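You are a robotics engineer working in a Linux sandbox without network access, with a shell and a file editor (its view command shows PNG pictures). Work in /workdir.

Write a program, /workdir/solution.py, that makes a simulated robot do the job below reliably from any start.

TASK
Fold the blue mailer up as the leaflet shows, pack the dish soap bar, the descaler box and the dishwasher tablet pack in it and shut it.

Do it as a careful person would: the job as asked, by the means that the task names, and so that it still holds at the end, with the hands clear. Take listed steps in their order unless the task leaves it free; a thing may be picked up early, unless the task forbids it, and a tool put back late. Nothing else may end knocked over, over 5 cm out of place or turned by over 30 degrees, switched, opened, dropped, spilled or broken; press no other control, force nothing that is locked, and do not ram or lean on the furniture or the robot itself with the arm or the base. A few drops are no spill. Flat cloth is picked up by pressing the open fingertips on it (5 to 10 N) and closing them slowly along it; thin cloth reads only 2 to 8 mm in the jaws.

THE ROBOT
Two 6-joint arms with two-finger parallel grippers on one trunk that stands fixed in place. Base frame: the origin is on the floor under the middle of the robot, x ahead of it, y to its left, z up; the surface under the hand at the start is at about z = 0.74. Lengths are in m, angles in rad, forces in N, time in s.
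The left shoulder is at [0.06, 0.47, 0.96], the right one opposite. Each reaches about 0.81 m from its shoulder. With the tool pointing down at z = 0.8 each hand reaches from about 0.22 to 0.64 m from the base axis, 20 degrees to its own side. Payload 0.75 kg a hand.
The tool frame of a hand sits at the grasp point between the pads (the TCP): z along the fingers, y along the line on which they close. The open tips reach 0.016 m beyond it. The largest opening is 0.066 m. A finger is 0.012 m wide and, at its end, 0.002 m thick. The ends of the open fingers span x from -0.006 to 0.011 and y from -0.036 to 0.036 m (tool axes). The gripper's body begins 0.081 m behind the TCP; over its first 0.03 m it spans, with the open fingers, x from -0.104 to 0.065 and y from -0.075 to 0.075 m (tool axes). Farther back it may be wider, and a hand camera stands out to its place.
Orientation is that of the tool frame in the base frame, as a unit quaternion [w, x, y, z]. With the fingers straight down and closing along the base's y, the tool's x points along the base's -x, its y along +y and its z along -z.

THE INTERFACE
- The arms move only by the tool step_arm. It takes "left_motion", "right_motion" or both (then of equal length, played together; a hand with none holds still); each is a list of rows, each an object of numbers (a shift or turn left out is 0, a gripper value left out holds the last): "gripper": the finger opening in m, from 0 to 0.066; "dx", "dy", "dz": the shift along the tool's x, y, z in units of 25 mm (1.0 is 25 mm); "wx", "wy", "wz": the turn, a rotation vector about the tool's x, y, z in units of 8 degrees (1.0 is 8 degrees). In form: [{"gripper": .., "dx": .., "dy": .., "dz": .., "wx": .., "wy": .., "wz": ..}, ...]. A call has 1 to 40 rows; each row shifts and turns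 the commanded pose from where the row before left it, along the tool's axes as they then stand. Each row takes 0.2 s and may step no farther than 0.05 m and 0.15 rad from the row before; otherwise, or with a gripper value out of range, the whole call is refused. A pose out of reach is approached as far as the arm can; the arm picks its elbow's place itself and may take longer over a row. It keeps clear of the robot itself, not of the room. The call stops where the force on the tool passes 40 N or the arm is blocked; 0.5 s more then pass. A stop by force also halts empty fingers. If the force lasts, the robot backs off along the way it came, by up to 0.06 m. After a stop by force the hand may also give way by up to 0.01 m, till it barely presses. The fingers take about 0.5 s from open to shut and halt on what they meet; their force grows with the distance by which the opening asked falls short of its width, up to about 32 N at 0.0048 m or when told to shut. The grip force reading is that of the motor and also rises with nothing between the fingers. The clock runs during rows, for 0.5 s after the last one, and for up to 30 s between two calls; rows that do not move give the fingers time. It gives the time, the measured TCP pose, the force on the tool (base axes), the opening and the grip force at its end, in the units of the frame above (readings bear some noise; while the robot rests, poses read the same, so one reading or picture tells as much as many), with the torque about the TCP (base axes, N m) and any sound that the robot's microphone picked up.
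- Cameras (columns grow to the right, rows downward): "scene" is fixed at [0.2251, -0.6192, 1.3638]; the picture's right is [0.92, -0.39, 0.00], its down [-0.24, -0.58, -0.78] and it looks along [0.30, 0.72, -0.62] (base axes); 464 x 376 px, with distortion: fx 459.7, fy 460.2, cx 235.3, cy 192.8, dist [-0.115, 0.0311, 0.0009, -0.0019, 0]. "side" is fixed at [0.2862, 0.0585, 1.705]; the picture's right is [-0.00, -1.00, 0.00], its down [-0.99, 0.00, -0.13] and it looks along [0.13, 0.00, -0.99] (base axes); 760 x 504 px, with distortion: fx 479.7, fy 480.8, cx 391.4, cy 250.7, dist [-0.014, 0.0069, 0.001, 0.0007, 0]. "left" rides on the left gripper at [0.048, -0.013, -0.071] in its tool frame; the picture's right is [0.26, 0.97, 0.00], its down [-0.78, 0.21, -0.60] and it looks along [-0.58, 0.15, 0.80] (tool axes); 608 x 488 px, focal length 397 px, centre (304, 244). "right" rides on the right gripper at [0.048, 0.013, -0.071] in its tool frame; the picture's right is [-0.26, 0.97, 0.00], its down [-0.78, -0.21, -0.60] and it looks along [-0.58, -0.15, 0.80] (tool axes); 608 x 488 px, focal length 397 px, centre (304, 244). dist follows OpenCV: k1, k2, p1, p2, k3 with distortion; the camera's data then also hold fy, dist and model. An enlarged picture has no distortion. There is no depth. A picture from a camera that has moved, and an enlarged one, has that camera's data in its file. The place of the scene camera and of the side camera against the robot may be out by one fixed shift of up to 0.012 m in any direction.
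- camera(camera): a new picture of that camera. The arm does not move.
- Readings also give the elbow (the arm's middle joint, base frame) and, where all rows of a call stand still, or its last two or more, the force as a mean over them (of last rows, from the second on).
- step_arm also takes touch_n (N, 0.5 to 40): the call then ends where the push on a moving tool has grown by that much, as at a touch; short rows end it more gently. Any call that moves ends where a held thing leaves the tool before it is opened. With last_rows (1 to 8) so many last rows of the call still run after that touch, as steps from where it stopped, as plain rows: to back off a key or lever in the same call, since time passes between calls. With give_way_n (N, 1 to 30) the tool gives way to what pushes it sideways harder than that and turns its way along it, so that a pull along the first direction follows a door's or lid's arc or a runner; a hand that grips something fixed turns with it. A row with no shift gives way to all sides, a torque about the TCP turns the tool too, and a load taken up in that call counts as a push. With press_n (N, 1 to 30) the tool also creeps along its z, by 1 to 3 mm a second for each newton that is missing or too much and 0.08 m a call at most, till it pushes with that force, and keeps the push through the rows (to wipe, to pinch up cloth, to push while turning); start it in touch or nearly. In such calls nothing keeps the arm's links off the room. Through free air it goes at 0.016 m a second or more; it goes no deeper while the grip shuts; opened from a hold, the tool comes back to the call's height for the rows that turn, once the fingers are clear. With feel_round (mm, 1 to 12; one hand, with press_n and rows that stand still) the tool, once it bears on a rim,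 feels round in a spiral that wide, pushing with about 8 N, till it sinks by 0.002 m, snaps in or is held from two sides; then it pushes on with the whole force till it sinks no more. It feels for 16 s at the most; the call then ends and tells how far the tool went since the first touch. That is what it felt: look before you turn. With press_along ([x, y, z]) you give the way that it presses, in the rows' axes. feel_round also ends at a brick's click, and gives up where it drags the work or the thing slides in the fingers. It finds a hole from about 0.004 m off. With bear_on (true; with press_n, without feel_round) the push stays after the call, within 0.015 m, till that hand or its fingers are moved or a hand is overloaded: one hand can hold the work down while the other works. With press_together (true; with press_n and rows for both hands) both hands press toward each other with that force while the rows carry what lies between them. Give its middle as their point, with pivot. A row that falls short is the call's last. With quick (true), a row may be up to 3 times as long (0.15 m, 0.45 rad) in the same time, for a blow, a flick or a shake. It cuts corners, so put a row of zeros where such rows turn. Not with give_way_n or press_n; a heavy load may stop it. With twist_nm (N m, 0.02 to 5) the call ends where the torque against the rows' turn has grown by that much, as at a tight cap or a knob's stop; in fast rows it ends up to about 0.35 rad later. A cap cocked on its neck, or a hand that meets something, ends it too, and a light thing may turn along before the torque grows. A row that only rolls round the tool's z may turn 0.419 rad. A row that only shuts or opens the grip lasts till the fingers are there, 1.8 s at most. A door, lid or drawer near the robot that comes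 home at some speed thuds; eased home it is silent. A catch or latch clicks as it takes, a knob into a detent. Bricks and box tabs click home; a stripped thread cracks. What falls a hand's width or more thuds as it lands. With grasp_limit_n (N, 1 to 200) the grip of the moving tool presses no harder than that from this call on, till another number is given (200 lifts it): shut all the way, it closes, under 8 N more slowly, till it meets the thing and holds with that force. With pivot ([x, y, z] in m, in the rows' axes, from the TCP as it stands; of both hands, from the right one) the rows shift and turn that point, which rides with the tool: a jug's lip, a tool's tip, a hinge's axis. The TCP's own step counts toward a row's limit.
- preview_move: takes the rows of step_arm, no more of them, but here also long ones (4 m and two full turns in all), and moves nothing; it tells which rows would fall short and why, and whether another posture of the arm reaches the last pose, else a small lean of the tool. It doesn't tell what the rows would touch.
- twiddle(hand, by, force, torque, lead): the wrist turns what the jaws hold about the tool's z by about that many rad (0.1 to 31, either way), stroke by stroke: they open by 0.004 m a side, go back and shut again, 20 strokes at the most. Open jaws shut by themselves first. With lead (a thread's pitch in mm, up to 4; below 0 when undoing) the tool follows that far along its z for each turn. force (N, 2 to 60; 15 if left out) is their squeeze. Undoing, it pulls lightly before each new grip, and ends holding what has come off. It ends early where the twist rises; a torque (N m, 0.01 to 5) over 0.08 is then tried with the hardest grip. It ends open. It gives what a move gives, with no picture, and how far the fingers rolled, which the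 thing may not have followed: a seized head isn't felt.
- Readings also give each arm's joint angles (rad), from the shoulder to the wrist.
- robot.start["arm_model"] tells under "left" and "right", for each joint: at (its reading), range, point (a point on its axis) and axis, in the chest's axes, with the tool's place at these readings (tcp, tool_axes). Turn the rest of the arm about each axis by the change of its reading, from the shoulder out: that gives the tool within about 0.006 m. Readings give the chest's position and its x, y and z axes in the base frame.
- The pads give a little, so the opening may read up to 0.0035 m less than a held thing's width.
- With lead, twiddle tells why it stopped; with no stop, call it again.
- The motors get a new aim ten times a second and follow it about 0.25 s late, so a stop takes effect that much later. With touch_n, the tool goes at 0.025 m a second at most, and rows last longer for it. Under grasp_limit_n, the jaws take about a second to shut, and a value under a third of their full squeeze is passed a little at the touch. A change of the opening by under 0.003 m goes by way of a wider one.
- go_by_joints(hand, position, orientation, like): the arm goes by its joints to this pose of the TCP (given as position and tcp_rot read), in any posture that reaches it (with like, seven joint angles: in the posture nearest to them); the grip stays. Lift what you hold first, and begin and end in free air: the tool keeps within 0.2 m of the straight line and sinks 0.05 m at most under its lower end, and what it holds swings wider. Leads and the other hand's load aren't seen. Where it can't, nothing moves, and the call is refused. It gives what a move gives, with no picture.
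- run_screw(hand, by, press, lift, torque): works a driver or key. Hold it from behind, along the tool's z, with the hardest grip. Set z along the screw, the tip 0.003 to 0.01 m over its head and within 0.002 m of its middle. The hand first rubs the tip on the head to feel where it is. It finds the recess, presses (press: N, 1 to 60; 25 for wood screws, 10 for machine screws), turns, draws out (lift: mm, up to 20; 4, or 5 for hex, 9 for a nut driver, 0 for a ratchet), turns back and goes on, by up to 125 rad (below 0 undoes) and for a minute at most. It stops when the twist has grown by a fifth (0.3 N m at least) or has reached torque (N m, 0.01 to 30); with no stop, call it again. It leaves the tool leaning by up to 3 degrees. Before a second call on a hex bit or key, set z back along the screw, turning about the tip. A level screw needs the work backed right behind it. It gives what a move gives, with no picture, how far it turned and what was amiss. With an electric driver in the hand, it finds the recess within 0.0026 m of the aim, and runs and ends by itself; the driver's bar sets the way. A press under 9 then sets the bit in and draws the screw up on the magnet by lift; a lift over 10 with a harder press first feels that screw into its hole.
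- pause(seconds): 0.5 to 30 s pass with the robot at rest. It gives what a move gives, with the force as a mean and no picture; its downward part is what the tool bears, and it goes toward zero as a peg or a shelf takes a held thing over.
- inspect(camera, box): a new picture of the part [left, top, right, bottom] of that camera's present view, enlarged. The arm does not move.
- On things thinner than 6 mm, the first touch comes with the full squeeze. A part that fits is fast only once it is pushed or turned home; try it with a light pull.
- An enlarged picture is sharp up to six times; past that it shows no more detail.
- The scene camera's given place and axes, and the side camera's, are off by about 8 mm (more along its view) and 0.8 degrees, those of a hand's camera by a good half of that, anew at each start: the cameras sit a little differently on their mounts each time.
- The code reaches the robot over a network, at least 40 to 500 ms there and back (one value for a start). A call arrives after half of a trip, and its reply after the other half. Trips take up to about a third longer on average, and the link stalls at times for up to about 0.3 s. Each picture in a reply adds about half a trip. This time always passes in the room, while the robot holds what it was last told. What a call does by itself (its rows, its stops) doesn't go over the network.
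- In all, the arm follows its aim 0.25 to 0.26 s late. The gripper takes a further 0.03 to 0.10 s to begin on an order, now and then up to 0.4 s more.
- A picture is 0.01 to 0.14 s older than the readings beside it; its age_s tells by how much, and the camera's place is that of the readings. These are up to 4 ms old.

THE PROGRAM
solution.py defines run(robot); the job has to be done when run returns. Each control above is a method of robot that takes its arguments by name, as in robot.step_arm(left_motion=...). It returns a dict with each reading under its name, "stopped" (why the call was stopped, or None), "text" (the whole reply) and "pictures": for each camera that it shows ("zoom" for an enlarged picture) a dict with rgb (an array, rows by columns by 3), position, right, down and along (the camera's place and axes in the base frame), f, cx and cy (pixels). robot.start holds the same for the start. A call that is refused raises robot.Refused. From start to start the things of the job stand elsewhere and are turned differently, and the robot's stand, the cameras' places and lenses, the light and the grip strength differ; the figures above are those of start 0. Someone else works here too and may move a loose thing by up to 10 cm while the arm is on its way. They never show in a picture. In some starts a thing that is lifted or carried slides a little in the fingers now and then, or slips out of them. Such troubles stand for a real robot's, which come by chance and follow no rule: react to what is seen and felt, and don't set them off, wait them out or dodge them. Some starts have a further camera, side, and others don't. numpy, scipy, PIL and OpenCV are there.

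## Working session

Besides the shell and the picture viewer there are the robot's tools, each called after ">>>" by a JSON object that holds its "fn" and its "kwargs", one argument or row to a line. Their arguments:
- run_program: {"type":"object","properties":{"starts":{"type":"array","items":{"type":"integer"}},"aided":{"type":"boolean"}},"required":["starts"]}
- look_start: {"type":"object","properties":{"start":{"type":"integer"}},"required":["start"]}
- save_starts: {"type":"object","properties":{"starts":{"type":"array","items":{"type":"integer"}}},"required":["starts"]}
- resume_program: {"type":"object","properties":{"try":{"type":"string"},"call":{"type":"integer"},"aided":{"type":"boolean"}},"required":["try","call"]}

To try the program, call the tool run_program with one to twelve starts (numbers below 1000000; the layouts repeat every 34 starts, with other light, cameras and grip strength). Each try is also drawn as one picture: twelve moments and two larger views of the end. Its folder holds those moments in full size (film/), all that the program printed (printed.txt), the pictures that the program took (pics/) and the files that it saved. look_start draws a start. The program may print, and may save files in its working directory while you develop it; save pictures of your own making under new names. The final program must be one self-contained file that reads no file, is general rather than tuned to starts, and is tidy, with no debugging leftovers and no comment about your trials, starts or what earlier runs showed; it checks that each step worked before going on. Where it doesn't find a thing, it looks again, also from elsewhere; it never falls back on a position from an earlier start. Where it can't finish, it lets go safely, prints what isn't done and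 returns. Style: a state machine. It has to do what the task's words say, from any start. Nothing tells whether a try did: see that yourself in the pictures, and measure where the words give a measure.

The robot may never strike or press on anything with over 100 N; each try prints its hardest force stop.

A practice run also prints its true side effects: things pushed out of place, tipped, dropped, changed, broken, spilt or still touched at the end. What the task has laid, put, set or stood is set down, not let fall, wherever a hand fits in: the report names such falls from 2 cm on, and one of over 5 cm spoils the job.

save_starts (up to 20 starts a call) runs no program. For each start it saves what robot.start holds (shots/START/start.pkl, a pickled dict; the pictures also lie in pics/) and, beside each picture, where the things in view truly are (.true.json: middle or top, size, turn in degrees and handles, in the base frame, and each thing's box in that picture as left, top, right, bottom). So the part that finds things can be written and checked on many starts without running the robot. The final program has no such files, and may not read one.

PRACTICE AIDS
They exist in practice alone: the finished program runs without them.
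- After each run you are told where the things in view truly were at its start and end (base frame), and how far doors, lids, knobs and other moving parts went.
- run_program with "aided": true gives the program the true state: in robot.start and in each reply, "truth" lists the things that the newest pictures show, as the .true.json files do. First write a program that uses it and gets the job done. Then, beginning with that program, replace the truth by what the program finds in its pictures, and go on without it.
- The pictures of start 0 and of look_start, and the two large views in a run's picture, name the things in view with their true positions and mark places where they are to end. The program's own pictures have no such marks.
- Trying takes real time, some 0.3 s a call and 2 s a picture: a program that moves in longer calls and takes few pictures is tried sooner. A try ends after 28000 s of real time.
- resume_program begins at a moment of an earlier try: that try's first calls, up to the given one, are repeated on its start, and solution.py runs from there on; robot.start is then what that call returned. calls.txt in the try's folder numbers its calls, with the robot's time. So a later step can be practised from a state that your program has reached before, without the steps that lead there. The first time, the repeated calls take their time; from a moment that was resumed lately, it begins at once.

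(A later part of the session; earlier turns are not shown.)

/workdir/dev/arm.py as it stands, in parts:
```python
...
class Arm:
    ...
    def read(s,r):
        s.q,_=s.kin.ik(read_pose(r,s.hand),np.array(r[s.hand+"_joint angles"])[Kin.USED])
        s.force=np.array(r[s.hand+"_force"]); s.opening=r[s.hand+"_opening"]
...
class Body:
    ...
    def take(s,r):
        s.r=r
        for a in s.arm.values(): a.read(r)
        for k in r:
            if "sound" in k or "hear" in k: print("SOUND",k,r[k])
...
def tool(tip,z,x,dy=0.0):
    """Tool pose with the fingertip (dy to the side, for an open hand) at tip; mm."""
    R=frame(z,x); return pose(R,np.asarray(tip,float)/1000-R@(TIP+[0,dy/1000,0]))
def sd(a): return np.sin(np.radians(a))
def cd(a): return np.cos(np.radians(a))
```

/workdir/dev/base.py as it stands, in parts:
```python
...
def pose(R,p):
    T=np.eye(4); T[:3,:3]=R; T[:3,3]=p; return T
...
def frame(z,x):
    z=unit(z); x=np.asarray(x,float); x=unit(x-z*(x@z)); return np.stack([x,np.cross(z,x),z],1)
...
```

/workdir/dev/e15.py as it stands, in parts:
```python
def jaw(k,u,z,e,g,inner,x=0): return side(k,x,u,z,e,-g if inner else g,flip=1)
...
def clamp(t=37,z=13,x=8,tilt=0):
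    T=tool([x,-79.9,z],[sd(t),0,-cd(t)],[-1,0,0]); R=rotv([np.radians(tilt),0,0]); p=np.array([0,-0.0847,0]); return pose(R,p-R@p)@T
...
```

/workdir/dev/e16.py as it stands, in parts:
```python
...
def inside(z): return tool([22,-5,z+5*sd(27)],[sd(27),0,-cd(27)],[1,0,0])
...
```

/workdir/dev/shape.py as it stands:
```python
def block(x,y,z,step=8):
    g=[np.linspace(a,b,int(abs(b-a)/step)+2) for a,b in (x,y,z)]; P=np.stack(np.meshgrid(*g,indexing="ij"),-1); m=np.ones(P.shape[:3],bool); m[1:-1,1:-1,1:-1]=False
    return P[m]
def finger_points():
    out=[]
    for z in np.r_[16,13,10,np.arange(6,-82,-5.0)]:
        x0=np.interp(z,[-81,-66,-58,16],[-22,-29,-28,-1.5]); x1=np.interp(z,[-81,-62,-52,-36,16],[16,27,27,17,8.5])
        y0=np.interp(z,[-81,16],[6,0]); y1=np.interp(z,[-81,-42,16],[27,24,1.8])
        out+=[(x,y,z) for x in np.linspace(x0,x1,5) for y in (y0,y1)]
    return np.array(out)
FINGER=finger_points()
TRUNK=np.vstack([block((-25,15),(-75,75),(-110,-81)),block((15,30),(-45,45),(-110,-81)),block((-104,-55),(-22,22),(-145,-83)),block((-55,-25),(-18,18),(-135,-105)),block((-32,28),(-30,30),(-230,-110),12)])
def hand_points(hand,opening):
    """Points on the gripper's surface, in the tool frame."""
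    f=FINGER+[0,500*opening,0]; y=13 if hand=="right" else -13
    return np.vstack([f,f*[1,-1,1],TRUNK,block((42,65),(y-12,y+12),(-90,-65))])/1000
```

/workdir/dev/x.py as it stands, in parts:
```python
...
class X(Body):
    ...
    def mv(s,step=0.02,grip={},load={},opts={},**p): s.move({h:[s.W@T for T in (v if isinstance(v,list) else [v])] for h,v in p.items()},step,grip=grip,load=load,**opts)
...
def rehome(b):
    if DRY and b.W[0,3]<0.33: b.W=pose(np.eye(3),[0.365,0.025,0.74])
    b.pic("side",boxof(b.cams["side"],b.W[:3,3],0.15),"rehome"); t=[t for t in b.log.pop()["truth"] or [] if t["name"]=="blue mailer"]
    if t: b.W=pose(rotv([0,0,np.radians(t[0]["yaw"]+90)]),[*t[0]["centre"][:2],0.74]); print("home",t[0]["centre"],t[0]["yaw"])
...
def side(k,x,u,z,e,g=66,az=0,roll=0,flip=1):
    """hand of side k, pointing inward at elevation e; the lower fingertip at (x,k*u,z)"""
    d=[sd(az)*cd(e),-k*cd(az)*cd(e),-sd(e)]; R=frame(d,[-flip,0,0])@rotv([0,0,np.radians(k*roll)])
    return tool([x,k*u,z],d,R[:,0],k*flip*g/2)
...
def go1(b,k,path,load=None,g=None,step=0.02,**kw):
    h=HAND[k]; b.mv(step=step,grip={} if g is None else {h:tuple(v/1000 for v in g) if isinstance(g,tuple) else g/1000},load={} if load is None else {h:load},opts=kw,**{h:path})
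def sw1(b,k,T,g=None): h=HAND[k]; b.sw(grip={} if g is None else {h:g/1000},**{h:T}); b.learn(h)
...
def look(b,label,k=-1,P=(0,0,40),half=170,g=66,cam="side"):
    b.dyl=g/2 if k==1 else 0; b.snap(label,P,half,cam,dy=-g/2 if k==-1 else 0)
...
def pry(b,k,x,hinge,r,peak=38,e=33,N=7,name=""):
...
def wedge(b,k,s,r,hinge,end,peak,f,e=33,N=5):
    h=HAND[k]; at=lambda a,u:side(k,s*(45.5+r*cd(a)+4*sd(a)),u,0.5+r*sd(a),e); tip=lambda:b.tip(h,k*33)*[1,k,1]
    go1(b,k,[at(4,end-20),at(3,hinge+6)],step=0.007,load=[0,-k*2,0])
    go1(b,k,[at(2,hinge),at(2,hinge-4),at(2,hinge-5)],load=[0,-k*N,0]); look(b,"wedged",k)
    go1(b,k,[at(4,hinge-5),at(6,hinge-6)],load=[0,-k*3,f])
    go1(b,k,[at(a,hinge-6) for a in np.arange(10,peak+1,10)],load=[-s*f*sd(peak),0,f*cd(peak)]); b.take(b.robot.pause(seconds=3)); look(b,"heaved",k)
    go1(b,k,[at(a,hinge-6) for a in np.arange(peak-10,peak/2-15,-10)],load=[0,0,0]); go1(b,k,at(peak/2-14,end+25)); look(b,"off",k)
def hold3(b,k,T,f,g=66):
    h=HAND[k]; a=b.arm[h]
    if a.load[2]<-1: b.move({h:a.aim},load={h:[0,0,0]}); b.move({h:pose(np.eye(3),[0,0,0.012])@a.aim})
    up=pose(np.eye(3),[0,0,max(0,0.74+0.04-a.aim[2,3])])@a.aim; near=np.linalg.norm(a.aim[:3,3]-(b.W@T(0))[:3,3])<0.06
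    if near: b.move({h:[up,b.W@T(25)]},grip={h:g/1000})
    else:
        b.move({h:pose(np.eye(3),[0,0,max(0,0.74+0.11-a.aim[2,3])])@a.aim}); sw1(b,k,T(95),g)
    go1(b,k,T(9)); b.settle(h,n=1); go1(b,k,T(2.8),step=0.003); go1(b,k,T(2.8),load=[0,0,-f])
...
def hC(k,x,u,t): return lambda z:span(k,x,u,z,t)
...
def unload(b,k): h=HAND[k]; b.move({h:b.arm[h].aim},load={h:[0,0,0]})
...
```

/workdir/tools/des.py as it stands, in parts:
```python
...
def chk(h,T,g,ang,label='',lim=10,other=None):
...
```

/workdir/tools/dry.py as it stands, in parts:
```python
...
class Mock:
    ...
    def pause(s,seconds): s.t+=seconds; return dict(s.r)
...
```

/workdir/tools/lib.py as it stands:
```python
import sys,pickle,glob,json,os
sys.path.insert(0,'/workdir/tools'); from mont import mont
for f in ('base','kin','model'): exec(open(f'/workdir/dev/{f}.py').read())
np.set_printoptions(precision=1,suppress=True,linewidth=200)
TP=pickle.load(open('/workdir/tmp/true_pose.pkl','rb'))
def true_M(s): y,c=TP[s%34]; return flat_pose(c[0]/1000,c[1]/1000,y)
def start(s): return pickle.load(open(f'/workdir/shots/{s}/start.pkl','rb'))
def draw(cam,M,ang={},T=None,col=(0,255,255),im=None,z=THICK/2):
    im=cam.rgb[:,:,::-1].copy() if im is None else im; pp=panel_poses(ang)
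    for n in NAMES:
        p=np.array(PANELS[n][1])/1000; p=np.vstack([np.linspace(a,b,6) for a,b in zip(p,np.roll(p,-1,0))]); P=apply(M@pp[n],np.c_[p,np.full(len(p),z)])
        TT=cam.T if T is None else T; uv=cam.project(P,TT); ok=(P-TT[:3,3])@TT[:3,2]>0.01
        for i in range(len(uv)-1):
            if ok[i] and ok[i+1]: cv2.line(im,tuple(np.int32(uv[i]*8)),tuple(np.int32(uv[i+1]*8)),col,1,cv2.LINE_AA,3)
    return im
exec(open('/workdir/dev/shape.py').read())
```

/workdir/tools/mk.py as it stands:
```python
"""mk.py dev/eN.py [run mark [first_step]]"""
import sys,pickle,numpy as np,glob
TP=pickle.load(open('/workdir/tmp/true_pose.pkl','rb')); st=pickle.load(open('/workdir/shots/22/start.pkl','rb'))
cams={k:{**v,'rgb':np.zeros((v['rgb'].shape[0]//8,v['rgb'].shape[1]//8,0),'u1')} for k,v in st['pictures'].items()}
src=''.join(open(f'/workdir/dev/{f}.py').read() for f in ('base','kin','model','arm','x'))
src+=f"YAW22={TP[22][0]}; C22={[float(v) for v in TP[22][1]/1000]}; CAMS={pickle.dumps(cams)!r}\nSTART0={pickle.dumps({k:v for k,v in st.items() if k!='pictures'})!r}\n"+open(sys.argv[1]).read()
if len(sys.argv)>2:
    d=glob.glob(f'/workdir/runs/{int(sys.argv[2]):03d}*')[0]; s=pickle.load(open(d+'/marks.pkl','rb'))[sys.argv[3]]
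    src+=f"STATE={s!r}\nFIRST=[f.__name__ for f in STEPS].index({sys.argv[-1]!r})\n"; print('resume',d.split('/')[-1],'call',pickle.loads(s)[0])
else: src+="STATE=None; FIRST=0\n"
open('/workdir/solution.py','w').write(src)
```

>>> {"fn": "resume_program", "kwargs": {
  "try": "040_start22",
  "call": 173,
  "aided": true
}}

```text
start 22: the program ran to its end; ended at 267 s after 43 calls; force stops 0; side effects: none; picture: runs/042_start22/film.png
truly, at the start (base frame, m): blue mailer middle [0.305, 0.025, 0.741], turned -91.0 degrees; dish soap bar middle [0.287, 0.337, 0.749], turned -31.0 degrees; blue mailer inside top [0.309, 0.025, 0.743], turned -91.0 degrees; descaler box middle [0.521, 0.192, 0.748], turned -110.0 degrees; dishwasher tablet pack middle [0.476, -0.189, 0.748], turned -54.0 degrees; vent tube middle [0.442, 0.425, 0.8], turned -90.0 degrees; vent tube middle [0.372, 0.425, 0.8], turned -90.0 degrees; vent tube middle [0.512, 0.425, 0.8], turned -90.0 degrees; blue mailer right wall top middle [0.303, -0.125, 0.741], turned to -0.0 degrees (shut 90.0, open 0.0); blue mailer right outer wall middle [0.304, -0.09, 0.741], turned to -0.0 degrees (shut 90.0, open 0.0); blue mailer right back ear middle [0.379, -0.075, 0.741], turned to 0.0 degrees (shut 90.0, open 0.0); blue mailer right inner wall middle [0.303, -0.159, 0.741], turned to -0.0 degrees (shut 90.0, open 0.0); blue mailer right front ear middle [0.229, -0.074, 0.741], turned to -0.0 degrees (shut 90.0, open 0.0); blue mailer right lid wing middle [0.456, -0.071, 0.741], turned to 0.0 degrees (shut 90.0, open 0.0); blue mailer back wall middle [0.382, 0.024, 0.741], turned to -0.0 degrees (shut 90.0, open 0.0); blue mailer front wall middle [0.228, 0.026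, 0.741], turned to 0.0 degrees (shut 90.0, open 0.0)
truly, at the end (base frame, m): blue mailer middle [0.366, 0.026, 0.741], turned -82.0 degrees; blue mailer inside top [0.37, 0.027, 0.743], turned -82.0 degrees; descaler box middle [0.521, 0.196, 0.748], turned -110.0 degrees; dishwasher tablet pack middle [0.258, -0.302, 0.748], turned 0.0 degrees; blue mailer front wall middle [0.319, 0.02, 0.773], turned to 86.5 degrees (shut 90.0, open 0.0); blue mailer left wall top middle [0.355, 0.106, 0.805], turned to 82.6 degrees (shut 90.0, open 0.0); blue mailer right front ear middle [0.35, -0.057, 0.773], turned to 89.3 degrees (shut 90.0, open 0.0); blue mailer right wall top middle [0.378, -0.053, 0.805], turned to 85.3 degrees (shut 90.0, open 0.0); blue mailer left inner wall middle [0.355, 0.102, 0.775], turned to 96.7 degrees (shut 90.0, open 0.0); blue mailer left outer wall middle [0.354, 0.109, 0.773], turned to 89.5 degrees (shut 90.0, open 0.0); blue mailer right inner wall middle [0.377, -0.049, 0.774], turned to 94.0 degrees (shut 90.0, open 0.0); blue mailer right outer wall middle [0.378, -0.056, 0.773], turned to 89.5 degrees (shut 90.0, open 0.0); blue mailer lid middle [0.464, 0.04, 0.834], turned to 3.5 degrees (shut 90.0, open 0.0); blue mailer back wall middle [0.427, 0.035, 0.769], turned to 58.7 degrees (shut 90.0, open 0.0); blue mailer left back ear middle [0.398, 0.112, 0.777], turned to 89.1 degrees (shut 90.0, open 0.0); blue mailer right back ear middle [0.421, -0.047, 0.777], turned to 89.1 degrees (shut 90.0, open 0.0)
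truly, parts that move: blue mailer right wall top turns from 90 (shut) to 0 (open) degrees: -0 at the start, -0 to 86.7 on the way, 85.3 at the end; blue mailer right outer wall turns from 90 (shut) to 0 (open) degrees: -0 at the start, -0 to 90.4 on the way, 89.5 at the end; blue mailer right back ear turns from 90 (shut) to 0 (open) degrees: 0 at the start, 0 to 90 on the way, 89.1 at the end; blue mailer right inner wall turns from 90 (shut) to 0 (open) degrees: -0 at the start, -0 to 94 on the way, 94 at the end; blue mailer right front ear turns from 90 (shut) to 0 (open) degrees: -0 at the start, -0 to 90.1 on the way, 89.3 at the end; blue mailer right lid wing turns from 90 (shut) to 0 (open) degrees: 0 at the start, 0 to 13.9 on the way, 8.6 at the end; blue mailer back wall turns from 90 (shut) to 0 (open) degrees: -0 at the start, -0 to 76.6 on the way, 58.7 at the end; blue mailer front wall turns from 90 (shut) to 0 (open) degrees: 0 at the start, 0 to 90 on the way, 86.5 at the end
ner=96 Louter=90 M[-4  0  1] y-3 t0 Rback ear=89 Rinner=93 Router=89 Rtop=86 back=42 front=81 lid=6
a75 L 25 -5 7 / 4 -1 26 R 95 -60 143 / 5 1 -4 | Lback ear=89 Linner=96 Louter=90 M[-4  0  1] y-3 t0 Rback ear=89 Rinner=93 Router=89 Rtop=86 back=67 front=81
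a90 L 25 -5 7 / 4 -1 27 R 58 -60 150 / 5 1 -4 | Lback ear=89 Linner=96 Louter=90 M[-4  0  1] y-3 t0 Rback ear=89 Rinner=93 Router=89 Rtop=86 back=77 front=81
off L 25 -5 7 / 5 -2 25 R 163 -149 97 / 3 2 -3 | Lback ear=89 Linner=96 Louter=90 Ltop=83 M[-4  0  1] y-3 t0 Rback ear=89 Rfront ear=89 Rinner=93 Router=89 Rtop=86 back=59 front=81
a75 L 25 -3 7 / 4 0 28 R 69 -69 43 / 7 4 -7 | Lback ear=89 Linner=96 Louter=90 M[-3  1  1] y-2 t0 Rback ear=89 Rfront ear=89 Rinner=93 Router=89 Rtop=86 Rwing=14 back=69 front=81
a90 L 24 -4 6 / 2 -1 29 R 62 -72 46 / 8 2 -8 | Lback ear=89 Linner=96 Louter=90 M[-4  1  1] y-2 t0 Rback ear=89 Rfront ear=89 Rinner=93 Router=89 Rtop=86 Rwing=10 back=75 front=81
a95 L 24 -4 6 / 2 1 28 R 59 -72 46 / 8 2 -8 | Lback ear=89 Linner=96 Louter=90 M[-5  1  1] y-3 t0 Rback ear=89 Rfront ear=89 Rinner=93 Router=89 Rtop=86 Rwing=10 back=76 front=81
off L 24 -4 6 / 3 -0 28 R 79 -148 38 / 3 2 -3 | Lback ear=89 Linner=96 Louter=90 M[-5  1  1] y-3 t0 Rback ear=89 Rfront ear=89 Rinner=93 Router=89 Rtop=86 Rwing=9 back=64 front=81
off L 24 -4 6 / 3 -0 28 R 79 -148 38 / 3 2 -3 | Lback ear=89 Linner=96 Louter=90 M[-5  1  1] y-3 t0 Rback ear=89 Rfront ear=89 Rinner=93 Router=89 Rtop=86 Rwing=9 back=63 front=81
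f90 L 24 -4 6 / 4 0 25 R -70 -51 46 / -10 -8 8 | Lback ear=89 Lfront ear=89 Linner=96 Louter=90 M[-5  1  1] y-3 t0 Rback ear=90 Rfront ear=90 Rinner=94 Router=90 Rtop=86 back=63 front=88
f90 L 28 -2 6 / 7 -2 22 R -37 -59 49 / -12 -4 4 | Lback ear=89 Lfront ear=89 Linner=96 Louter=90 M[ 6 -2  1] y9 t0 Rback ear=89 Rfront ear=89 Rinner=94 Router=90 Rtop=85 back=59 front=90
off L 28 -2 7 / 5 -1 26 R -79 -148 48 / 1 2 -3 | Lback ear=89 Lfront ear=89 Linner=96 Louter=90 M[ 7 -2  1] y9 t0 Rback ear=89 Rfront ear=89 Rinner=94 Router=90 Rtop=85 back=59 front=90
free L -16 -6 113 / 2 -3 -3 R -81 -149 48 / 1 1 -2 | Lfront ear=89 Linner=97 Louter=90 Ltop=83 M[ 5 -3  1] y8 t0 Rfront ear=89 Rinner=94 Router=90 Rtop=85 back=59 front=86 lid=4
free L -17 -5 114 / 1 -4 -2 R -81 -149 49 / -0 1 -2 | Lfront ear=89 Linner=97 Louter=90 Ltop=83 M[ 5 -3  1] y8 t0 Rfront ear=89 Rinner=94 Router=90 Rtop=85 back=59 front=86 lid=4
marks {'fin': 173, 'raise1': 185, 'raise2': 195, 'front': 205, 'free': 211, 'end': 216}
```

```bash
cd /workdir
cp dev/e15.py dev/e17.py; cat >> dev/e17.py <<'E'
def clampk(k,t=37,z=13,x=8): return tool([x,k*79.9,z],[sd(t),0,-cd(t)],[-1,0,0])
def fin(b):
    go1(b,-1,[clamp()]*2,g=40,load=[0,0,0]); go1(b,-1,[clamp(z=85,x=-45),pose(np.eye(3),[0,-0.08,0])@clamp(z=100,x=-45)])
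    go1(b,1,[jaw(1,75,14,90,10,1)]*2,g=24,load=[0,0,0]); go1(b,1,clampk(1,30,8)); go1(b,1,[clampk(1,30,8)]*2,g=0,load=[0,0,-12],grasp_limit_n=12); rehome(b)
def behind(a,r,u,e,az=0,d=6): return side(-1,45.5+r*cd(a)+d*sd(a),u,1.4+r*sd(a)-d*cd(a),e,0,az=az)
def raise1(b):
    sw1(b,-1,behind(25,152,150,35),0); go1(b,-1,[behind(7,152,150,35),behind(7,152,55,35)])
    go1(b,-1,[behind(a,152,55,np.interp(a,[15,50],[35,15])) for a in (15,25,35,45,55,65,75,82)],step=0.03); look(b,"a82",g=0)
    go1(b,-1,[behind(a,152,55,15) for a in (70,60,50,42)]+[behind(42,152,150,15)],step=0.03)
    go1(b,1,[clampk(1,30,8)]*2,g=40,load=[0,0,0],grasp_limit_n=200); go1(b,1,clampk(1,30,90,-35)); look(b,"off",g=0); rehome(b)
def stop(x,z=50): return tool([x,-45,z],[sd(22),-sd(22),-np.sqrt(1-2*sd(22)**2)],[0,-1,0])
def squeeze(b):
    sw1(b,1,stop(-85,90),0); go1(b,1,[stop(-75),stop(-56)]); go1(b,-1,[behind(42,50,150,35),behind(42,50,58,35,-22)]); look(b,"ready",g=0)
    for a,x,f in ((60,-54,3),(75,-52,5),(85,-50,8),(90,-48,11),(90,-48,15)):
        b.mv(left=[stop(x)]*2,right=[behind(a,50,58,np.interp(a,[42,70],[35,24]),-22,3)]*2,step=0.005,load={"left":[f,0,-2],"right":[-f,0,-2]}); look(b,"f%d"%f,g=0)
    b.mv(left=[stop(-48),stop(-75)],right=[behind(90,50,58,24,-22),behind(60,50,58,28,-22)],step=0.008,load={"left":[0,0,0],"right":[0,0,0]}); look(b,"off",g=0)
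    b.mv(left=stop(-85,100),right=behind(55,50,160,28,-10)); b.take(b.robot.pause(seconds=5)); look(b,"free",g=0,cam="scene"); look(b,"free",g=0)
STEPS=STEPS[:-1]+[fin,raise1,squeeze]
E
python3 tools/mk.py dev/e17.py 40 fin && python3 tools/dry.py
```

```text
resume 040_start22 call 173
ERR left cannot reach [0.3 0.  0.8] [ 71.  25. 106. -33.  21. 180.]
dry ok 11 calls 22 s
```

```bash
cd /workdir; sed -i 's/def stop(x,z=50): .*/def stop(x,z=50): return tool([x,-45,z],[sd(25),-sd(8),-np.sqrt(1-sd(25)**2-sd(8)**2)],[-1,-0.3,0])/' dev/e17.py; python3 tools/mk.py dev/e17.py 40 fin && python3 tools/dry.py; cat > tmp/t.py <<'E'
exec(open('/workdir/tools/des.py').read())
s=open('/workdir/dev/x.py').read(); exec(s[s.index('HAND={1'):])
A={'back':90,'lid':8,'front':88,**{n+' '+p:a for n in('left','right') for p,a in (('front ear',89),('back ear',89),('outer',90),('top',84),('inner',96))}}
for tx,ty in ((25,8),(30,0),(15,15),(35,10)):
  for az in (0,45,90,135,180,-135,-90):
    chk('left',tool([-52,-45,50],[sd(tx),-sd(ty),-np.sqrt(1-sd(tx)**2-sd(ty)**2)],[cd(az),sd(az),0]),0,A,'%d %d az%d'%(tx,ty,az),lim=3)
E
python3 tmp/t.py
```

```text
resume 040_start22 call 173

dry ok 21 calls 42 s
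25 8 az0 l [-29  47 -88] tab 82 plate 0 xmax -30  | front 0@(8,0,16)
25 8 az45 l [-29  48 -43] tab 82 plate 20 xmax -37  | front 0@(8,1,16)
25 8 az90 l [-29  48  -3] tab 84 plate 25 xmax -24  | front 1@(8,1,16)
25 8 az135 l [-29  48  41] tab 85 plate 35 xmax -15  | front -14@(6,1,16)
25 8 az180 l [-29  47  90] tab 86 plate 37 xmax 4  | front 0@(-1,0,16)
25 8 az-135 l [-29  47 136] tab 84 plate 34 xmax -11  | front -14@(1,1,16)
25 8 az-90 l UNREACH .   0.8] [ 71.  44.  77. -29.  47. 178.] tab 83 plate 25 xmax -23  | front 1@(-1,-1,16)
30 0 az0 l [-34  59 -89] tab 82 plate -5 xmax -39  | front 0@(8,0,16)
30 0 az45 l [-34  60 -40] tab 78 plate 9 xmax -45  | front 0@(8,1,16)
30 0 az90 l [-34  60   0] tab 83 plate 19 xmax -36  | front 2@(-1,1,16)
30 0 az135 l [-34  60  41] tab 81 plate 27 xmax -26  | front 0@(-1,1,16)
30 0 az180 l [-34  60  90] tab 87 plate 32 xmax -8  | front 0@(-1,0,16)
30 0 az-135 l [-34  59 140] tab 81 plate 27 xmax -26  | front 0@(-1,-1,16)
30 0 az-90 l UNREACH 8] [  74.   49.   68.  -34.   59. -179.] tab 83 plate 19 xmax -36  | front 2@(-1,-1,16)
15 15 az0 l [ -13   39 -102] tab 85 plate 19 xmax -14  | front -14@(3,-1,16)
15 15 az45 l [-13  40 -60] tab 89 plate 40 xmax -20  | front -14@(8,-1,16)
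15 15 az90 l [-12  40 -17] tab 88 plate 39 xmax -4  | front 0@(6,5,6)
15 15 az135 l [-12  40  29] tab 92  xmax 9  | front -13@(3,1,16)
15 15 az180 l [-12  40  76] tab 88  xmax 26  | front -14@(3,1,16); tuck 2@(-104,-22,-83)
15 15 az-135 l [-12  39 119] tab 89  xmax 13  | front -14@(-1,1,16)
15 15 az-90 l [-12  39 163] tab 85 plate 38 xmax -3  | front 0@(-5,-5,6)
35 10 az0 l [-48  44 -69] tab 64 plate -13 xmax -48  | front 0@(8,0,16)
35 10 az45 l [-47  44 -23] tab 73 plate 7 xmax -48  | front 0@(8,1,16)
35 10 az90 l [-47  44  13] tab 76 plate 10 xmax -46  | front 1@(8,1,16)
35 10 az135 l [-47  44  55] tab 76 plate 19 xmax -43  | front 0@(-1,1,16)
35 10 az180 l [-47  44 110] tab 78 plate 27 xmax -21  | front 0@(-1,0,16)
35 10 az-135 l [-47  43 157] tab 75 plate 17 xmax -35  | front 0@(-1,-1,16)
35 10 az-90 l [ -48   43 -166] tab 75 plate 10 xmax -44  | front 1@(-1,-1,16)
```

>>> {"fn": "resume_program", "kwargs": {
  "try": "040_start22",
  "call": 173,
  "aided": true
}}

```text
start 22: the program ran to its end; ended at 255 s after 35 calls; force stops 0; side effects: none; picture: runs/043_start22/film.png
truly, at the start (base frame, m): blue mailer middle [0.305, 0.025, 0.741], turned -91.0 degrees; dish soap bar middle [0.287, 0.337, 0.749], turned -31.0 degrees; blue mailer inside top [0.309, 0.025, 0.743], turned -91.0 degrees; descaler box middle [0.521, 0.192, 0.748], turned -110.0 degrees; dishwasher tablet pack middle [0.476, -0.189, 0.748], turned -54.0 degrees; vent tube middle [0.442, 0.425, 0.8], turned -90.0 degrees; vent tube middle [0.372, 0.425, 0.8], turned -90.0 degrees; vent tube middle [0.512, 0.425, 0.8], turned -90.0 degrees; blue mailer right wall top middle [0.303, -0.125, 0.741], turned to -0.0 degrees (shut 90.0, open 0.0); blue mailer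 right outer wall middle [0.304, -0.09, 0.741], turned to -0.0 degrees (shut 90.0, open 0.0); blue mailer right back ear middle [0.379, -0.075, 0.741], turned to 0.0 degrees (shut 90.0, open 0.0); blue mailer right inner wall middle [0.303, -0.159, 0.741], turned to -0.0 degrees (shut 90.0, open 0.0); blue mailer right front ear middle [0.229, -0.074, 0.741], turned to -0.0 degrees (shut 90.0, open 0.0); blue mailer right lid wing middle [0.456, -0.071, 0.741], turned to 0.0 degrees (shut 90.0, open 0.0); blue mailer back wall middle [0.382, 0.024, 0.741], turned to -0.0 degrees (shut 90.0, open 0.0); blue mailer front wall middle [0.228, 0.026, 0.741], turned to 0.0 degrees (shut 90.0, open 0.0)
truly, at the end (base frame, m): blue mailer middle [0.428, 0.087, 0.762], turned -74.0 degrees; dish soap bar middle [0.287, 0.337, 0.749], turned -31.0 degrees; blue mailer inside top [0.432, 0.088, 0.761], turned -74.0 degrees; descaler box middle [0.524, 0.199, 0.748], turned -109.0 degrees; dishwasher tablet pack middle [0.258, -0.302, 0.748], turned 0.0 degrees; blue mailer right front ear middle [0.437, 0.007, 0.805], turned to 89.2 degrees (shut 90.0, open 0.0); blue mailer front wall middle [0.398, 0.079, 0.812], turned to 80.6 degrees (shut 90.0, open 0.0); blue mailer right outer wall middle [0.464, 0.011, 0.79], turned to 89.4 degrees (shut 90.0, open 0.0); blue mailer right inner wall middle [0.463, 0.018, 0.791], turned to 93.3 degrees (shut 90.0, open 0.0); blue mailer right wall top middle [0.477, 0.018, 0.818], turned to 86.0 degrees (shut 90.0, open 0.0); blue mailer right back ear middle [0.507, 0.026, 0.772], turned to 89.0 degrees (shut 90.0, open 0.0); blue mailer left front ear middle [0.394, 0.161, 0.805], turned to 89.3 degrees (shut 90.0, open 0.0); blue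 mailer right lid wing middle [0.585, 0.033, 0.788], turned to 0.8 degrees (shut 90.0, open 0.0); blue mailer left inner wall middle [0.422, 0.165, 0.791], turned to 97.0 degrees (shut 90.0, open 0.0); blue mailer left outer wall middle [0.419, 0.172, 0.79], turned to 89.5 degrees (shut 90.0, open 0.0); blue mailer left wall top middle [0.434, 0.172, 0.818], turned to 82.3 degrees (shut 90.0, open 0.0)
truly, parts that move: blue mailer right wall top turns from 90 (shut) to 0 (open) degrees: -0 at the start, -0 to 86.7 on the way, 86 at the end; blue mailer right outer wall turns from 90 (shut) to 0 (open) degrees: -0 at the start, -0 to 89.8 on the way, 89.4 at the end; blue mailer right back ear turns from 90 (shut) to 0 (open) degrees: 0 at the start, 0 to 89.2 on the way, 89 at the end; blue mailer right inner wall turns from 90 (shut) to 0 (open) degrees: -0 at the start, -0 to 93.9 on the way, 93.3 at the end; blue mailer right front ear turns from 90 (shut) to 0 (open) degrees: -0 at the start, -0 to 89.3 on the way, 89.2 at the end; blue mailer right lid wing turns from 90 (shut) to 0 (open) degrees: 0 at the start, 0 to 1.2 on the way, 0.8 at the end; blue mailer back wall turns from 90 (shut) to 0 (open) degrees: -0 at the start, -0 to 72.3 on the way, 52.2 at the end; blue mailer front wall turns from 90 (shut) to 0 (open) degrees: 0 at the start, 0 to 81.5 on the way, 80.6 at the end
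home [0.358, 0.038, 0.741] -95.0
a82 L 7 79 5 / 1 2 20 R 83 -59 149 / 5 -0 -2 | Lback ear=89 Lfront ear=89 Linner=97 Louter=90 Ltop=83 M[0 0 2] y-5 t0 back=72 front=81 lid=11
off L -36 81 88 / 1 -2 -2 R 164 -152 97 / 4 2 -2 | Lback ear=89 Lfront ear=89 Linner=97 Louter=90 Ltop=82 M[  3 -10   1] y-4 t0 Rback ear=89 back=53 front=81
home [0.36, 0.028, 0.741] -94.0
ready L -56 -46 51 / -2 2 2 R 87 -59 29 / -4 -4 0 | Lfront ear=89 Ltop=82 M[-4 13  1] y6 t0 Rback ear=89 Rfront ear=89 Rinner=93 Router=89 Rtop=86 back=53 front=81
f3 L -37 -37 49 / -1 2 1 R 61 -58 34 / 3 2 -3 | Lfront ear=89 Linner=97 M[ 1 20 14] y6 t16 Rback ear=89 Rfront ear=89 Rinner=93 Router=89 Rtop=86 back=53 front=81
f5 L -24 -30 49 / -1 4 1 R 36 -54 37 / 4 2 -2 | Lfront ear=89 Linner=97 Louter=90 M[ 6 29 32] y3 t43 Rback ear=89 Rfront ear=89 Rinner=93 Router=89 Rtop=86 back=53 front=81
f8 L -3 -19 52 / -2 4 1 R 5 -47 35 / 3 2 -2 | Lfront ear=89 Linner=97 Louter=90 Ltop=82 M[23 42 37] y6 t46 Rback ear=89 Rfront ear=89 Rinner=93 Router=89 Rtop=86 back=52 front=81
f11 L 17 -7 53 / -1 2 0 R -16 -45 33 / 3 2 -2 | Lback ear=89 Lfront ear=89 Linner=97 Louter=90 Ltop=82 M[42 52 36] y9 t40 Rback ear=89 Rfront ear=89 Rinner=93 Router=89 Rtop=86 back=52 front=81
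f15 L 40 9 56 / -2 2 1 R -39 -42 30 / 2 3 -4 | Lfront ear=89 Linner=97 Louter=90 Ltop=82 M[65 67 39] y14 t33 Rback ear=89 Rfront ear=89 Rinner=93 Router=89 Rtop=86 back=52 front=81
off L -75 -46 48 / 1 -4 -1 R 76 -60 40 / -5 -1 2 | Lfront ear=89 Linner=97 M[64 64 22] y16 t27 Rback ear=89 Rfront ear=89 Rinner=93 Router=89 Rtop=86 back=52 front=81
free L -84 -47 101 / -0 -0 -2 R 80 -159 39 / 2 1 -2 | Lfront ear=89 Linner=97 Louter=90 Ltop=82 M[64 64 22] y16 t27 Rback ear=89 Rfront ear=89 Rinner=93 Router=89 Rtop=86 back=52 front=81
free L -84 -47 101 / -0 -0 -2 R 80 -159 39 / 2 1 -2 | Lfront ear=89 Linner=97 Louter=90 Ltop=82 M[64 64 22] y16 t27 Rback ear=89 Rfront ear=89 Rinner=93 Router=89 Rtop=86 front=81
marks {'fin': 173, 'raise1': 179, 'squeeze': 188, 'end': 208}
```

```bash
cd /workdir
python3 - <<'E'
s=open('dev/e16.py').read()
a=s.index('def raise1(b):')
s=s[:a]+'''def raise1(b):
    sw1(b,-1,behind(25,152,150,35),0); go1(b,-1,[behind(7,152,150,35),behind(7,152,55,35)])
    go1(b,-1,[behind(a,152,55,np.interp(a,[15,50],[35,15])) for a in (15,25,35,45,55,65,75,85)],step=0.03); look(b,"a85",g=0)
    go1(b,-1,[behind(a,152,55,15) for a in (70,60,50,42)]+[behind(42,152,150,15)],step=0.03)
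def raise2(b):
    go1(b,-1,[behind(38,66,150,24,-18),behind(40,64,62,24,-18)]); look(b,"ready",g=0)
    for a,f in ((70,2),(82,5),(88,8),(90,11),(90,14)):
        b.mv(right=[behind(a,np.interp(a,[50,85],[64,56]),62,20,-20,4)]*2,left=[inside(2.8)]*2,step=0.006,load={"right":[-f,0,0],"left":[f*0.7,0,-26]}); look(b,"f%d"%f,g=0)
    b.mv(right=[behind(90,56,62,20,-20,4),behind(55,62,62,22,-20)],left=[inside(2.8)]*4,step=0.008,load={"right":[0,0,0],"left":[0,0,-20]}); go1(b,-1,behind(55,62,150,25,-15)); look(b,"off",g=0)
def free(b):
    unload(b,1); go1(b,1,[inside(30),pose(np.eye(3),[-0.04,0,0])@inside(110)]); look(b,"free",g=0); b.take(b.robot.pause(seconds=5)); look(b,"free",g=0,cam="scene")
STEPS=STEPS[:-1]+[fin,raise1,raise2,free]
'''
open('dev/e18.py','w').write(s)
E
python3 tools/mk.py dev/e18.py 40 fin && python3 tools/dry.py
```

```text
resume 040_start22 call 173

dry ok 22 calls 48 s
```

>>> {"fn": "resume_program", "kwargs": {
  "try": "040_start22",
  "call": 173,
  "aided": true
}}

```text
start 22: the program ran to its end; ended at 248 s after 26 calls; force stops 1, the hardest at 41 N; side effects: parcel is still touched; parcel back is still touched; picture: runs/044_start22/film.png
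truly, at the start (base frame, m): blue mailer middle [0.305, 0.025, 0.741], turned -91.0 degrees; dish soap bar middle [0.287, 0.337, 0.749], turned -31.0 degrees; blue mailer inside top [0.309, 0.025, 0.743], turned -91.0 degrees; descaler box middle [0.521, 0.192, 0.748], turned -110.0 degrees; dishwasher tablet pack middle [0.476, -0.189, 0.748], turned -54.0 degrees; vent tube middle [0.442, 0.425, 0.8], turned -90.0 degrees; vent tube middle [0.372, 0.425, 0.8], turned -90.0 degrees; vent tube middle [0.512, 0.425, 0.8], turned -90.0 degrees; blue mailer right wall top middle [0.303, -0.125, 0.741], turned to -0.0 degrees (shut 90.0, open 0.0); blue mailer right outer wall middle [0.304, -0.09, 0.741], turned to -0.0 degrees (shut 90.0, open 0.0); blue mailer right back ear middle [0.379, -0.075, 0.741], turned to 0.0 degrees (shut 90.0, open 0.0); blue mailer right inner wall middle [0.303, -0.159, 0.741], turned to -0.0 degrees (shut 90.0, open 0.0); blue mailer right front ear middle [0.229, -0.074, 0.741], turned to -0.0 degrees (shut 90.0, open 0.0); blue mailer right lid wing middle [0.456, -0.071, 0.741], turned to 0.0 degrees (shut 90.0, open 0.0); blue mailer back wall middle [0.382, 0.024, 0.741], turned to -0.0 degrees (shut 90.0, open 0.0); blue mailer front wall middle [0.228, 0.026, 0.741], turned to 0.0 degrees (shut 90.0, open 0.0)
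truly, at the end (base frame, m): blue mailer middle [0.346, 0.034, 0.741], turned -103.0 degrees; dish soap bar middle [0.287, 0.337, 0.749], turned -31.0 degrees; blue mailer inside top [0.35, 0.034, 0.743], turned -103.0 degrees; descaler box middle [0.521, 0.196, 0.748], turned -110.0 degrees; dishwasher tablet pack middle [0.258, -0.302, 0.748], turned 0.0 degrees; blue mailer back wall middle [0.398, 0.023, 0.772], turned to 76.9 degrees (shut 90.0, open 0.0); blue mailer right back ear middle [0.36, -0.051, 0.775], turned to 89.2 degrees (shut 90.0, open 0.0); blue mailer right lid wing middle [0.39, -0.073, 0.845], turned to 6.4 degrees (shut 90.0, open 0.0); blue mailer front wall middle [0.297, 0.046, 0.772], turned to 80.7 degrees (shut 90.0, open 0.0); blue mailer right wall top middle [0.328, -0.044, 0.805], turned to 86.0 degrees (shut 90.0, open 0.0); blue mailer right inner wall middle [0.329, -0.04, 0.774], turned to 93.3 degrees (shut 90.0, open 0.0); blue mailer right outer wall middle [0.327, -0.047, 0.773], turned to 89.4 degrees (shut 90.0, open 0.0); blue mailer left inner wall middle [0.364, 0.109, 0.775], turned to 95.9 degrees (shut 90.0, open 0.0); blue mailer left back ear middle [0.397, 0.105, 0.775], turned to 89.2 degrees (shut 90.0, open 0.0); blue mailer lid middle [0.414, 0.019, 0.846], turned to 0.5 degrees (shut 90.0, open 0.0); blue mailer left outer wall middle [0.365, 0.116, 0.773], turned to 89.4 degrees (shut 90.0, open 0.0)
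truly, parts that move: blue mailer right wall top turns from 90 (shut) to 0 (open) degrees: -0 at the start, -0 to 86.7 on the way, 86 at the end; blue mailer right outer wall turns from 90 (shut) to 0 (open) degrees: -0 at the start, -0 to 89.8 on the way, 89.4 at the end; blue mailer right back ear turns from 90 (shut) to 0 (open) degrees: 0 at the start, 0 to 89.2 on the way, 89.2 at the end; blue mailer right inner wall turns from 90 (shut) to 0 (open) degrees: -0 at the start, -0 to 93.9 on the way, 93.3 at the end; blue mailer right front ear turns from 90 (shut) to 0 (open) degrees: -0 at the start, -0 to 89.3 on the way, 89.2 at the end; blue mailer right lid wing turns from 90 (shut) to 0 (open) degrees: 0 at the start, 0 to 13.1 on the way, 6.4 at the end; blue mailer back wall turns from 90 (shut) to 0 (open) degrees: -0 at the start, -0 to 76.9 on the way, 76.9 at the end; blue mailer front wall turns from 90 (shut) to 0 (open) degrees: 0 at the start, 0 to 81.5 on the way, 80.7 at the end
free L 0 79 104 / 0 0 -1 R -46 -201 98 / 1 3 0 | Lback ear=89 Lfront ear=89 Linner=96 Louter=90 Ltop=83 M[ 0 -6 19] y-3 t23 Rfront ear=89 Rinner=93 Router=89 Rtop=86 back=23 front=81
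home [0.361, 0.03, 0.759] -93.0
held L 24 -5 6 / 6 -2 26 R -50 -195 98 / 1 2 -1 | Lfront ear=89 Linner=96 Louter=90 Ltop=83 M[-4  0  1] y-3 t0 Rback ear=89 Rfront ear=89 Rinner=93 Router=89 Rtop=86 back=23 front=81
a85 L 23 -5 6 / 4 -1 28 R 73 -60 148 / 5 1 -4 | Lback ear=89 Linner=96 Louter=90 M[-4  0  1] y-3 t0 Rback ear=89 Rinner=93 Router=89 back=75 front=81 lid=11
ready L 23 -5 6 / 3 0 28 R 99 -63 36 / -3 -3 2 | Lback ear=89 Linner=96 Louter=90 M[-4  0  1] y-3 t0 Rback ear=89 Rinner=93 Router=89 Rtop=86 Rwing=4 back=57 front=81
f2 L 23 -4 6 / 2 -4 31 R 68 -62 51 / 8 2 -4 | Lback ear=89 Linner=96 Louter=90 M[-5  0  1] y-3 t0 Rback ear=89 Rinner=93 Router=89 Rtop=86 Rwing=13 back=69 front=81 lid=4
f5 L 22 -4 6 / -3 1 30 R 56 -65 51 / 10 1 -3 | Lback ear=89 Linner=96 Louter=89 M[-7  1  1] y-5 t0 Rback ear=89 Rinner=93 Router=89 Rtop=86 Rwing=7 back=77 front=81
f8 L 20 -4 6 / -11 0 34 R 46 -67 48 / 13 0 -4 | Lback ear=89 Linner=96 Louter=89 M[-11   2   1] y-9 t0 Rback ear=89 Rinner=93 Router=89 Rtop=86 Rwing=6 back=77 front=81
STOP stopped in row 2 (left hand): the force on the tool passed its limit at 41 N (the readings are from after the stop); the commanded pose is now the measured one
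ERR stopped
marks {'fin': 173, 'raise1': 185, 'raise2': 190}
```

```bash
cd /workdir
cat > tmp/t.py <<'E'
exec(open('/workdir/tools/des.py').read())
s=open('/workdir/dev/x.py').read(); exec(s[s.index('HAND={1'):])
W=pose(np.eye(3),[0.361,0.025,0.74])
def hE(x,u,tx,ty,az): return lambda z:tool([x,u,z],[sd(tx),-sd(ty),-np.sqrt(1-sd(tx)**2-sd(ty)**2)],[cd(az),sd(az),0])
def strad(a,u=50,r=156,g=30,back=0,az=8):
    w=np.array([cd(a),0,sd(a)]); n=np.array([-sd(a),0,cd(a)]); be=np.interp(a,[25,60,110,145],[14,0,0,-6])
    z=cd(be)*(cd(az)*np.array([0,1,0])+sd(az)*w)-sd(be)*n; R=frame(z,w); k=-np.sign(R[:,1]@n)
    return tool(np.array([45.5,-u,1.4])+r*w-(2+back)*n,z,w,k*g/2)
for az in (-45,-20,0,-70):
  for tx,ty in ((28,8),(30,0),(25,30)):
    H=hE(-18,10,tx,ty,az)(2.8); chk('left',H,0,{'back':110,'lid':7,'front':48},'az%d %d %d'%(az,tx,ty),other=('right',strad(113),0.03),lim=15)
for a in (20,28,45,70,100,125,150): chk('right',strad(a),0.03,{'back':a,'front':48,'right back ear':15},'strad %d'%a,lim=8)
E
python3 tmp/t.py
```

```text
az-45 28 8 l [ -47   31 -124] tab 31 plate 17 xmax -5  oth 33 | base -32@(8,-1,16); front -25@(-17,19,-29); lid 2@(15,-75,-81); tuck 4@(15,-75,-110); Lwing 4@(15,-75,-102)
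az-45 30 0 l [ -43   43 -129] tab 31 plate 12 xmax -7  oth 20 | base -32@(8,-1,16); front -27@(-15,17,-24); lid 3@(15,-75,-81); tuck 4@(15,-75,-102)
az-45 25 30 l [-149   13  -17] tab 6 plate 23 xmax 0  oth 78 | base -32@(8,-1,16); front -29@(-19,20,-34); lid 1@(65,-25,-65); Lfront ear -5@(-55,-22,-83); Lwing 12@(15,-75,-81)
az-20 28 8 l [-47  31 -96] tab 34 plate -0 xmax 3  oth 38 | base -32@(8,-1,16); front 3@(-22,24,-44); lid -39@(65,-25,-65); tuck 12@(65,-7,-90)
az-20 30 0 l [ -43   43 -103] tab 31 plate -2 xmax -1  oth 36 | base -32@(8,-1,16); front 0@(-22,24,-44); lid 0@(65,-25,-65); tuck 11@(65,-25,-90)
az-20 25 30 l [-147   12   13] tab 13 plate 2 xmax 8  oth 56 | base -32@(8,-1,16); front 3@(-28,-25,-59); lid 1@(65,-25,-65); Lfront ear 6@(-27,-26,-69); Lwing 2@(65,-25,-77)
az0 28 8 l [-46  31 -74] tab 32 plate -0 xmax -2  oth 21 | base -32@(8,0,16); front 4@(-28,-25,-59); lid 3@(65,-1,-65); tuck 15@(65,-1,-90)
az0 30 0 l [-43  43 -80] tab 35 plate -2 xmax -5  oth 22 | base -32@(8,0,16); front 5@(-28,25,-59); lid 5@(65,-25,-65); tuck 13@(65,-25,-90)
az0 25 30 l [-146   12   32] tab 21 plate 3 xmax 4  oth 49 | base -32@(8,0,16); front -28@(-21,-22,-39); lid 6@(65,-1,-65); Lfront ear -8@(-11,-59,-81); Lwing 6@(65,-1,-77)
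az-70 28 8 l [ -47   31 -150] tab 32 plate 38 xmax 3  oth 24 | base -30@(8,-1,16); front 3@(-22,24,-44); lid -26@(1,-67,-81); tuck -5@(15,-67,-110); Lwing 2@(-18,-75,-102)
az-70 30 0 l [ -43   43 -153] tab 33 plate 36 xmax -2  oth 17 | base -30@(8,-1,16); front 2@(-22,24,-44); lid -20@(8,-67,-81); tuck -10@(15,-75,-110); Lwing 13@(-25,-75,-81)
az-70 25 30 l [-149   12  -49] tab 8  xmax 10  oth 59 | base -30@(8,-1,16); front -29@(-21,22,-39); lid 0@(15,-67,-81); Lfront ear -6@(-62,7,-83); Lwing -22@(-5,-75,-95)
strad 20 r [114  54 109] tab 5  xmax 236  | lid -7@(-6,15,1); tuck -11@(9,15,10); Rwing 1@(-10,16,-9)
strad 28 r [119  56  97] tab 20  xmax 224  | lid -7@(-6,15,1); tuck -11@(8,15,13); Rwing 0@(-10,16,-9)
strad 45 r [124  67  77] tab 25  xmax 193  | lid 0@(-8,16,-4); tuck 0@(2,15,1); Rwing -10@(-24,19,-49)
strad 70 r [123  78  49] tab 24  xmax 156  | lid 1@(-2,15,13); tuck 1@(-1,15,16); Rwing 2@(-10,16,-9)
strad 100 r [125  83  11] tab 22  xmax 87  | lid 1@(-2,15,13); tuck 1@(3,15,16); Rwing 2@(-10,16,-9)
strad 125 r [123  84 -19] tab 7  xmax 43  | lid 1@(-1,15,16); tuck 1@(-1,15,16); Rinner 5@(-104,-22,-145); Rwing 3@(-10,16,-9)
strad 150 r [122  82 -49] tab -9  xmax 34  | front 0@(-10,-16,-9); lid 1@(-1,15,16); tuck 1@(-1,15,16); Router -10@(-104,-14,-83); Rtop -2@(-104,-14,-98); Rinner -30@(-97,-22,-129); Rfront ear 0@(-12,-16,-14); Rwing 5@(-10,16,-9)
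```

```bash
cd /workdir; cat > dev/e19.py <<'E'
def front1(b):
    sw1(b,-1,side(-1,-72,135,60,33),66); hold3(b,1,hC(1,6,5,28),19,52); rehome(b); pry(b,-1,-72,79.9,41,name="right front ear"); wedge(b,-1,-1,50,79.9,121,80,3)
def back1(b):
    go1(b,-1,[side(-1,-90,160,40,33),side(-1,72,140,30,33)]); rehome(b); pry(b,-1,72,79.9,41,name="right back ear"); wedge(b,-1,1,50,79.9,121,62,3)
def behind(a,r=155,u=52):
    e=np.interp(a,[15,50,100,150],[35,18,18,28]); d=np.interp(a,[20,90,150],[14,9,6])
    return side(-1,45.5+r*cd(a)+d*sd(a),u,1.4+r*sd(a)-d*cd(a),e,0)
def back2(b):
    hold3(b,1,hC(1,0,138,38),20); rehome(b)
    sw1(b,-1,behind(25,u=165),0); go1(b,-1,[behind(15,u=160),behind(15)])
    for A in ((25,35,45,55,65),(75,85,95,105),(115,125,135,143),(150,)):
        go1(b,-1,[behind(a) for a in A],step=0.03); look(b,"a%d"%A[-1],g=0)
    b.take(b.robot.pause(seconds=4)); go1(b,-1,[behind(a) for a in (140,130,120,110,100,90,80,72)]+[behind(72,u=160)],step=0.03); look(b,"off",g=0); look(b,"off",g=0,cam="scene")
STEPS=[front1,back1,back2]
E
python3 tools/mk.py dev/e19.py 21 hold front1 && python3 tools/dry.py; cat > tmp/t.py <<'E'
exec(open('/workdir/tools/des.py').read())
s=open('/workdir/dev/x.py').read(); exec(s[s.index('HAND={1'):]); exec(open('/workdir/dev/e19.py').read())
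W=pose(np.eye(3),[0.361,0.025,0.74]); H=hC(1,0,138,38)(2.8)
for a in (28,45,70,90,110,125,142):
    chk('right',behind(a),0.0,{'back':a,'front':48,'right back ear':15},'R %d'%a,lim=12,other=('left',H,0.066)); chk('left',H,0.066,{'back':a,'front':48},'   L',lim=20)
E
python3 tmp/t.py
```

```text
resume 021_start22 call 19

dry ok 47 calls 78 sTraceback (most recent call last):
  File "/workdir/tmp/t.py", line 3, in <module>
    W=pose(np.eye(3),[0.361,0.025,0.74]); H=hC(1,0,138,38)(2.8)
                                            ~~~~~~~~~~~~~~^^^^^
  File "<string>", line 57, in <lambda>
  File "<string>", line 6, in span
NameError: name 'lean' is not defined. Did you mean: 'len'?
```

```bash
cd /workdir; echo 'def lean(k,t): return [0,-k*sd(t),-cd(t)]' >> tools/des.py; python3 tmp/t.py
```

```text
R 28 r [ 74  54 -17] tab 43  xmax 296  oth 240 | lid 1@(11,-1,-4); tuck -7@(6,5,6); Rwing 8@(11,-1,-4)
   L l [  80   33 -132] tab 32  xmax 75  | Louter 0@(8,33,16); Ltop 3@(8,33,13); Linner 8@(10,33,6); Lfront ear 20@(-1,-34,16)
R 45 r [ 87  57 -28] tab 66  xmax 271  oth 220 | lid 3@(11,-1,-4); tuck -8@(6,5,6); Rwing 7@(11,-9,-4)
   L l [  80   33 -132] tab 32  xmax 75  | Louter 0@(8,33,16); Ltop 3@(8,33,13); Linner 8@(10,33,6); Lfront ear 20@(-1,-34,16)
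R 70 r [ 95  56 -36] tab 102  xmax 216  oth 185 | lid 3@(11,-9,-4); tuck -8@(9,4,10); Rwing 6@(11,-9,-4)
   L l [  80   33 -132] tab 32  xmax 75  | Louter 0@(8,33,16); Ltop 3@(8,33,13); Linner 8@(10,33,6); Lback ear 18@(-1,34,16); Lfront ear 20@(-1,-34,16)
R 90 r [101  54 -43] tab 115  xmax 162  oth 168 | lid 2@(10,-7,1); tuck 0@(10,0,1); Rwing 8@(11,-9,-4)
   L l [  80   33 -132] tab 32  xmax 75  | Louter 0@(8,33,16); Ltop 3@(8,33,13); Linner 8@(10,33,6); Lback ear 16@(-1,34,16); Lfront ear 20@(-1,-34,16)
R 110 r [107  51 -50] tab 112  xmax 108  oth 166 | lid 5@(6,-7,1); tuck 0@(10,-5,6); Rwing 11@(6,-9,-4)
   L l [  80   33 -132] tab 32  xmax 75  | Louter 0@(8,33,16); Ltop 3@(8,33,13); Linner 8@(10,33,6); Lback ear 14@(-1,34,16); Lfront ear 20@(-1,-34,16); Lwing 18@(-76,7,-83)
R 125 r [112  47 -54] tab 101  xmax 70  oth 167 | lid 5@(6,-1,16); tuck 0@(10,-5,6); Rwing 12@(1,-9,-4)
   L l [  80   33 -132] tab 32  xmax 75  | Louter 0@(8,33,16); Ltop 3@(8,33,13); Linner 8@(10,33,6); Lback ear 13@(-1,34,16); Lfront ear 20@(-1,-34,16)
R 142 r [120  45 -61] tab 78  xmax 35  oth 178 | lid 5@(3,-1,16); tuck 0@(10,-5,6); Rwing 11@(-2,-7,1)
   L l [  80   33 -132] tab 32  xmax 75  | Louter 0@(8,33,16); Ltop 3@(8,33,13); Linner 8@(10,33,6); Lback ear 13@(-1,34,16); Lfront ear 20@(-1,-34,16)
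```

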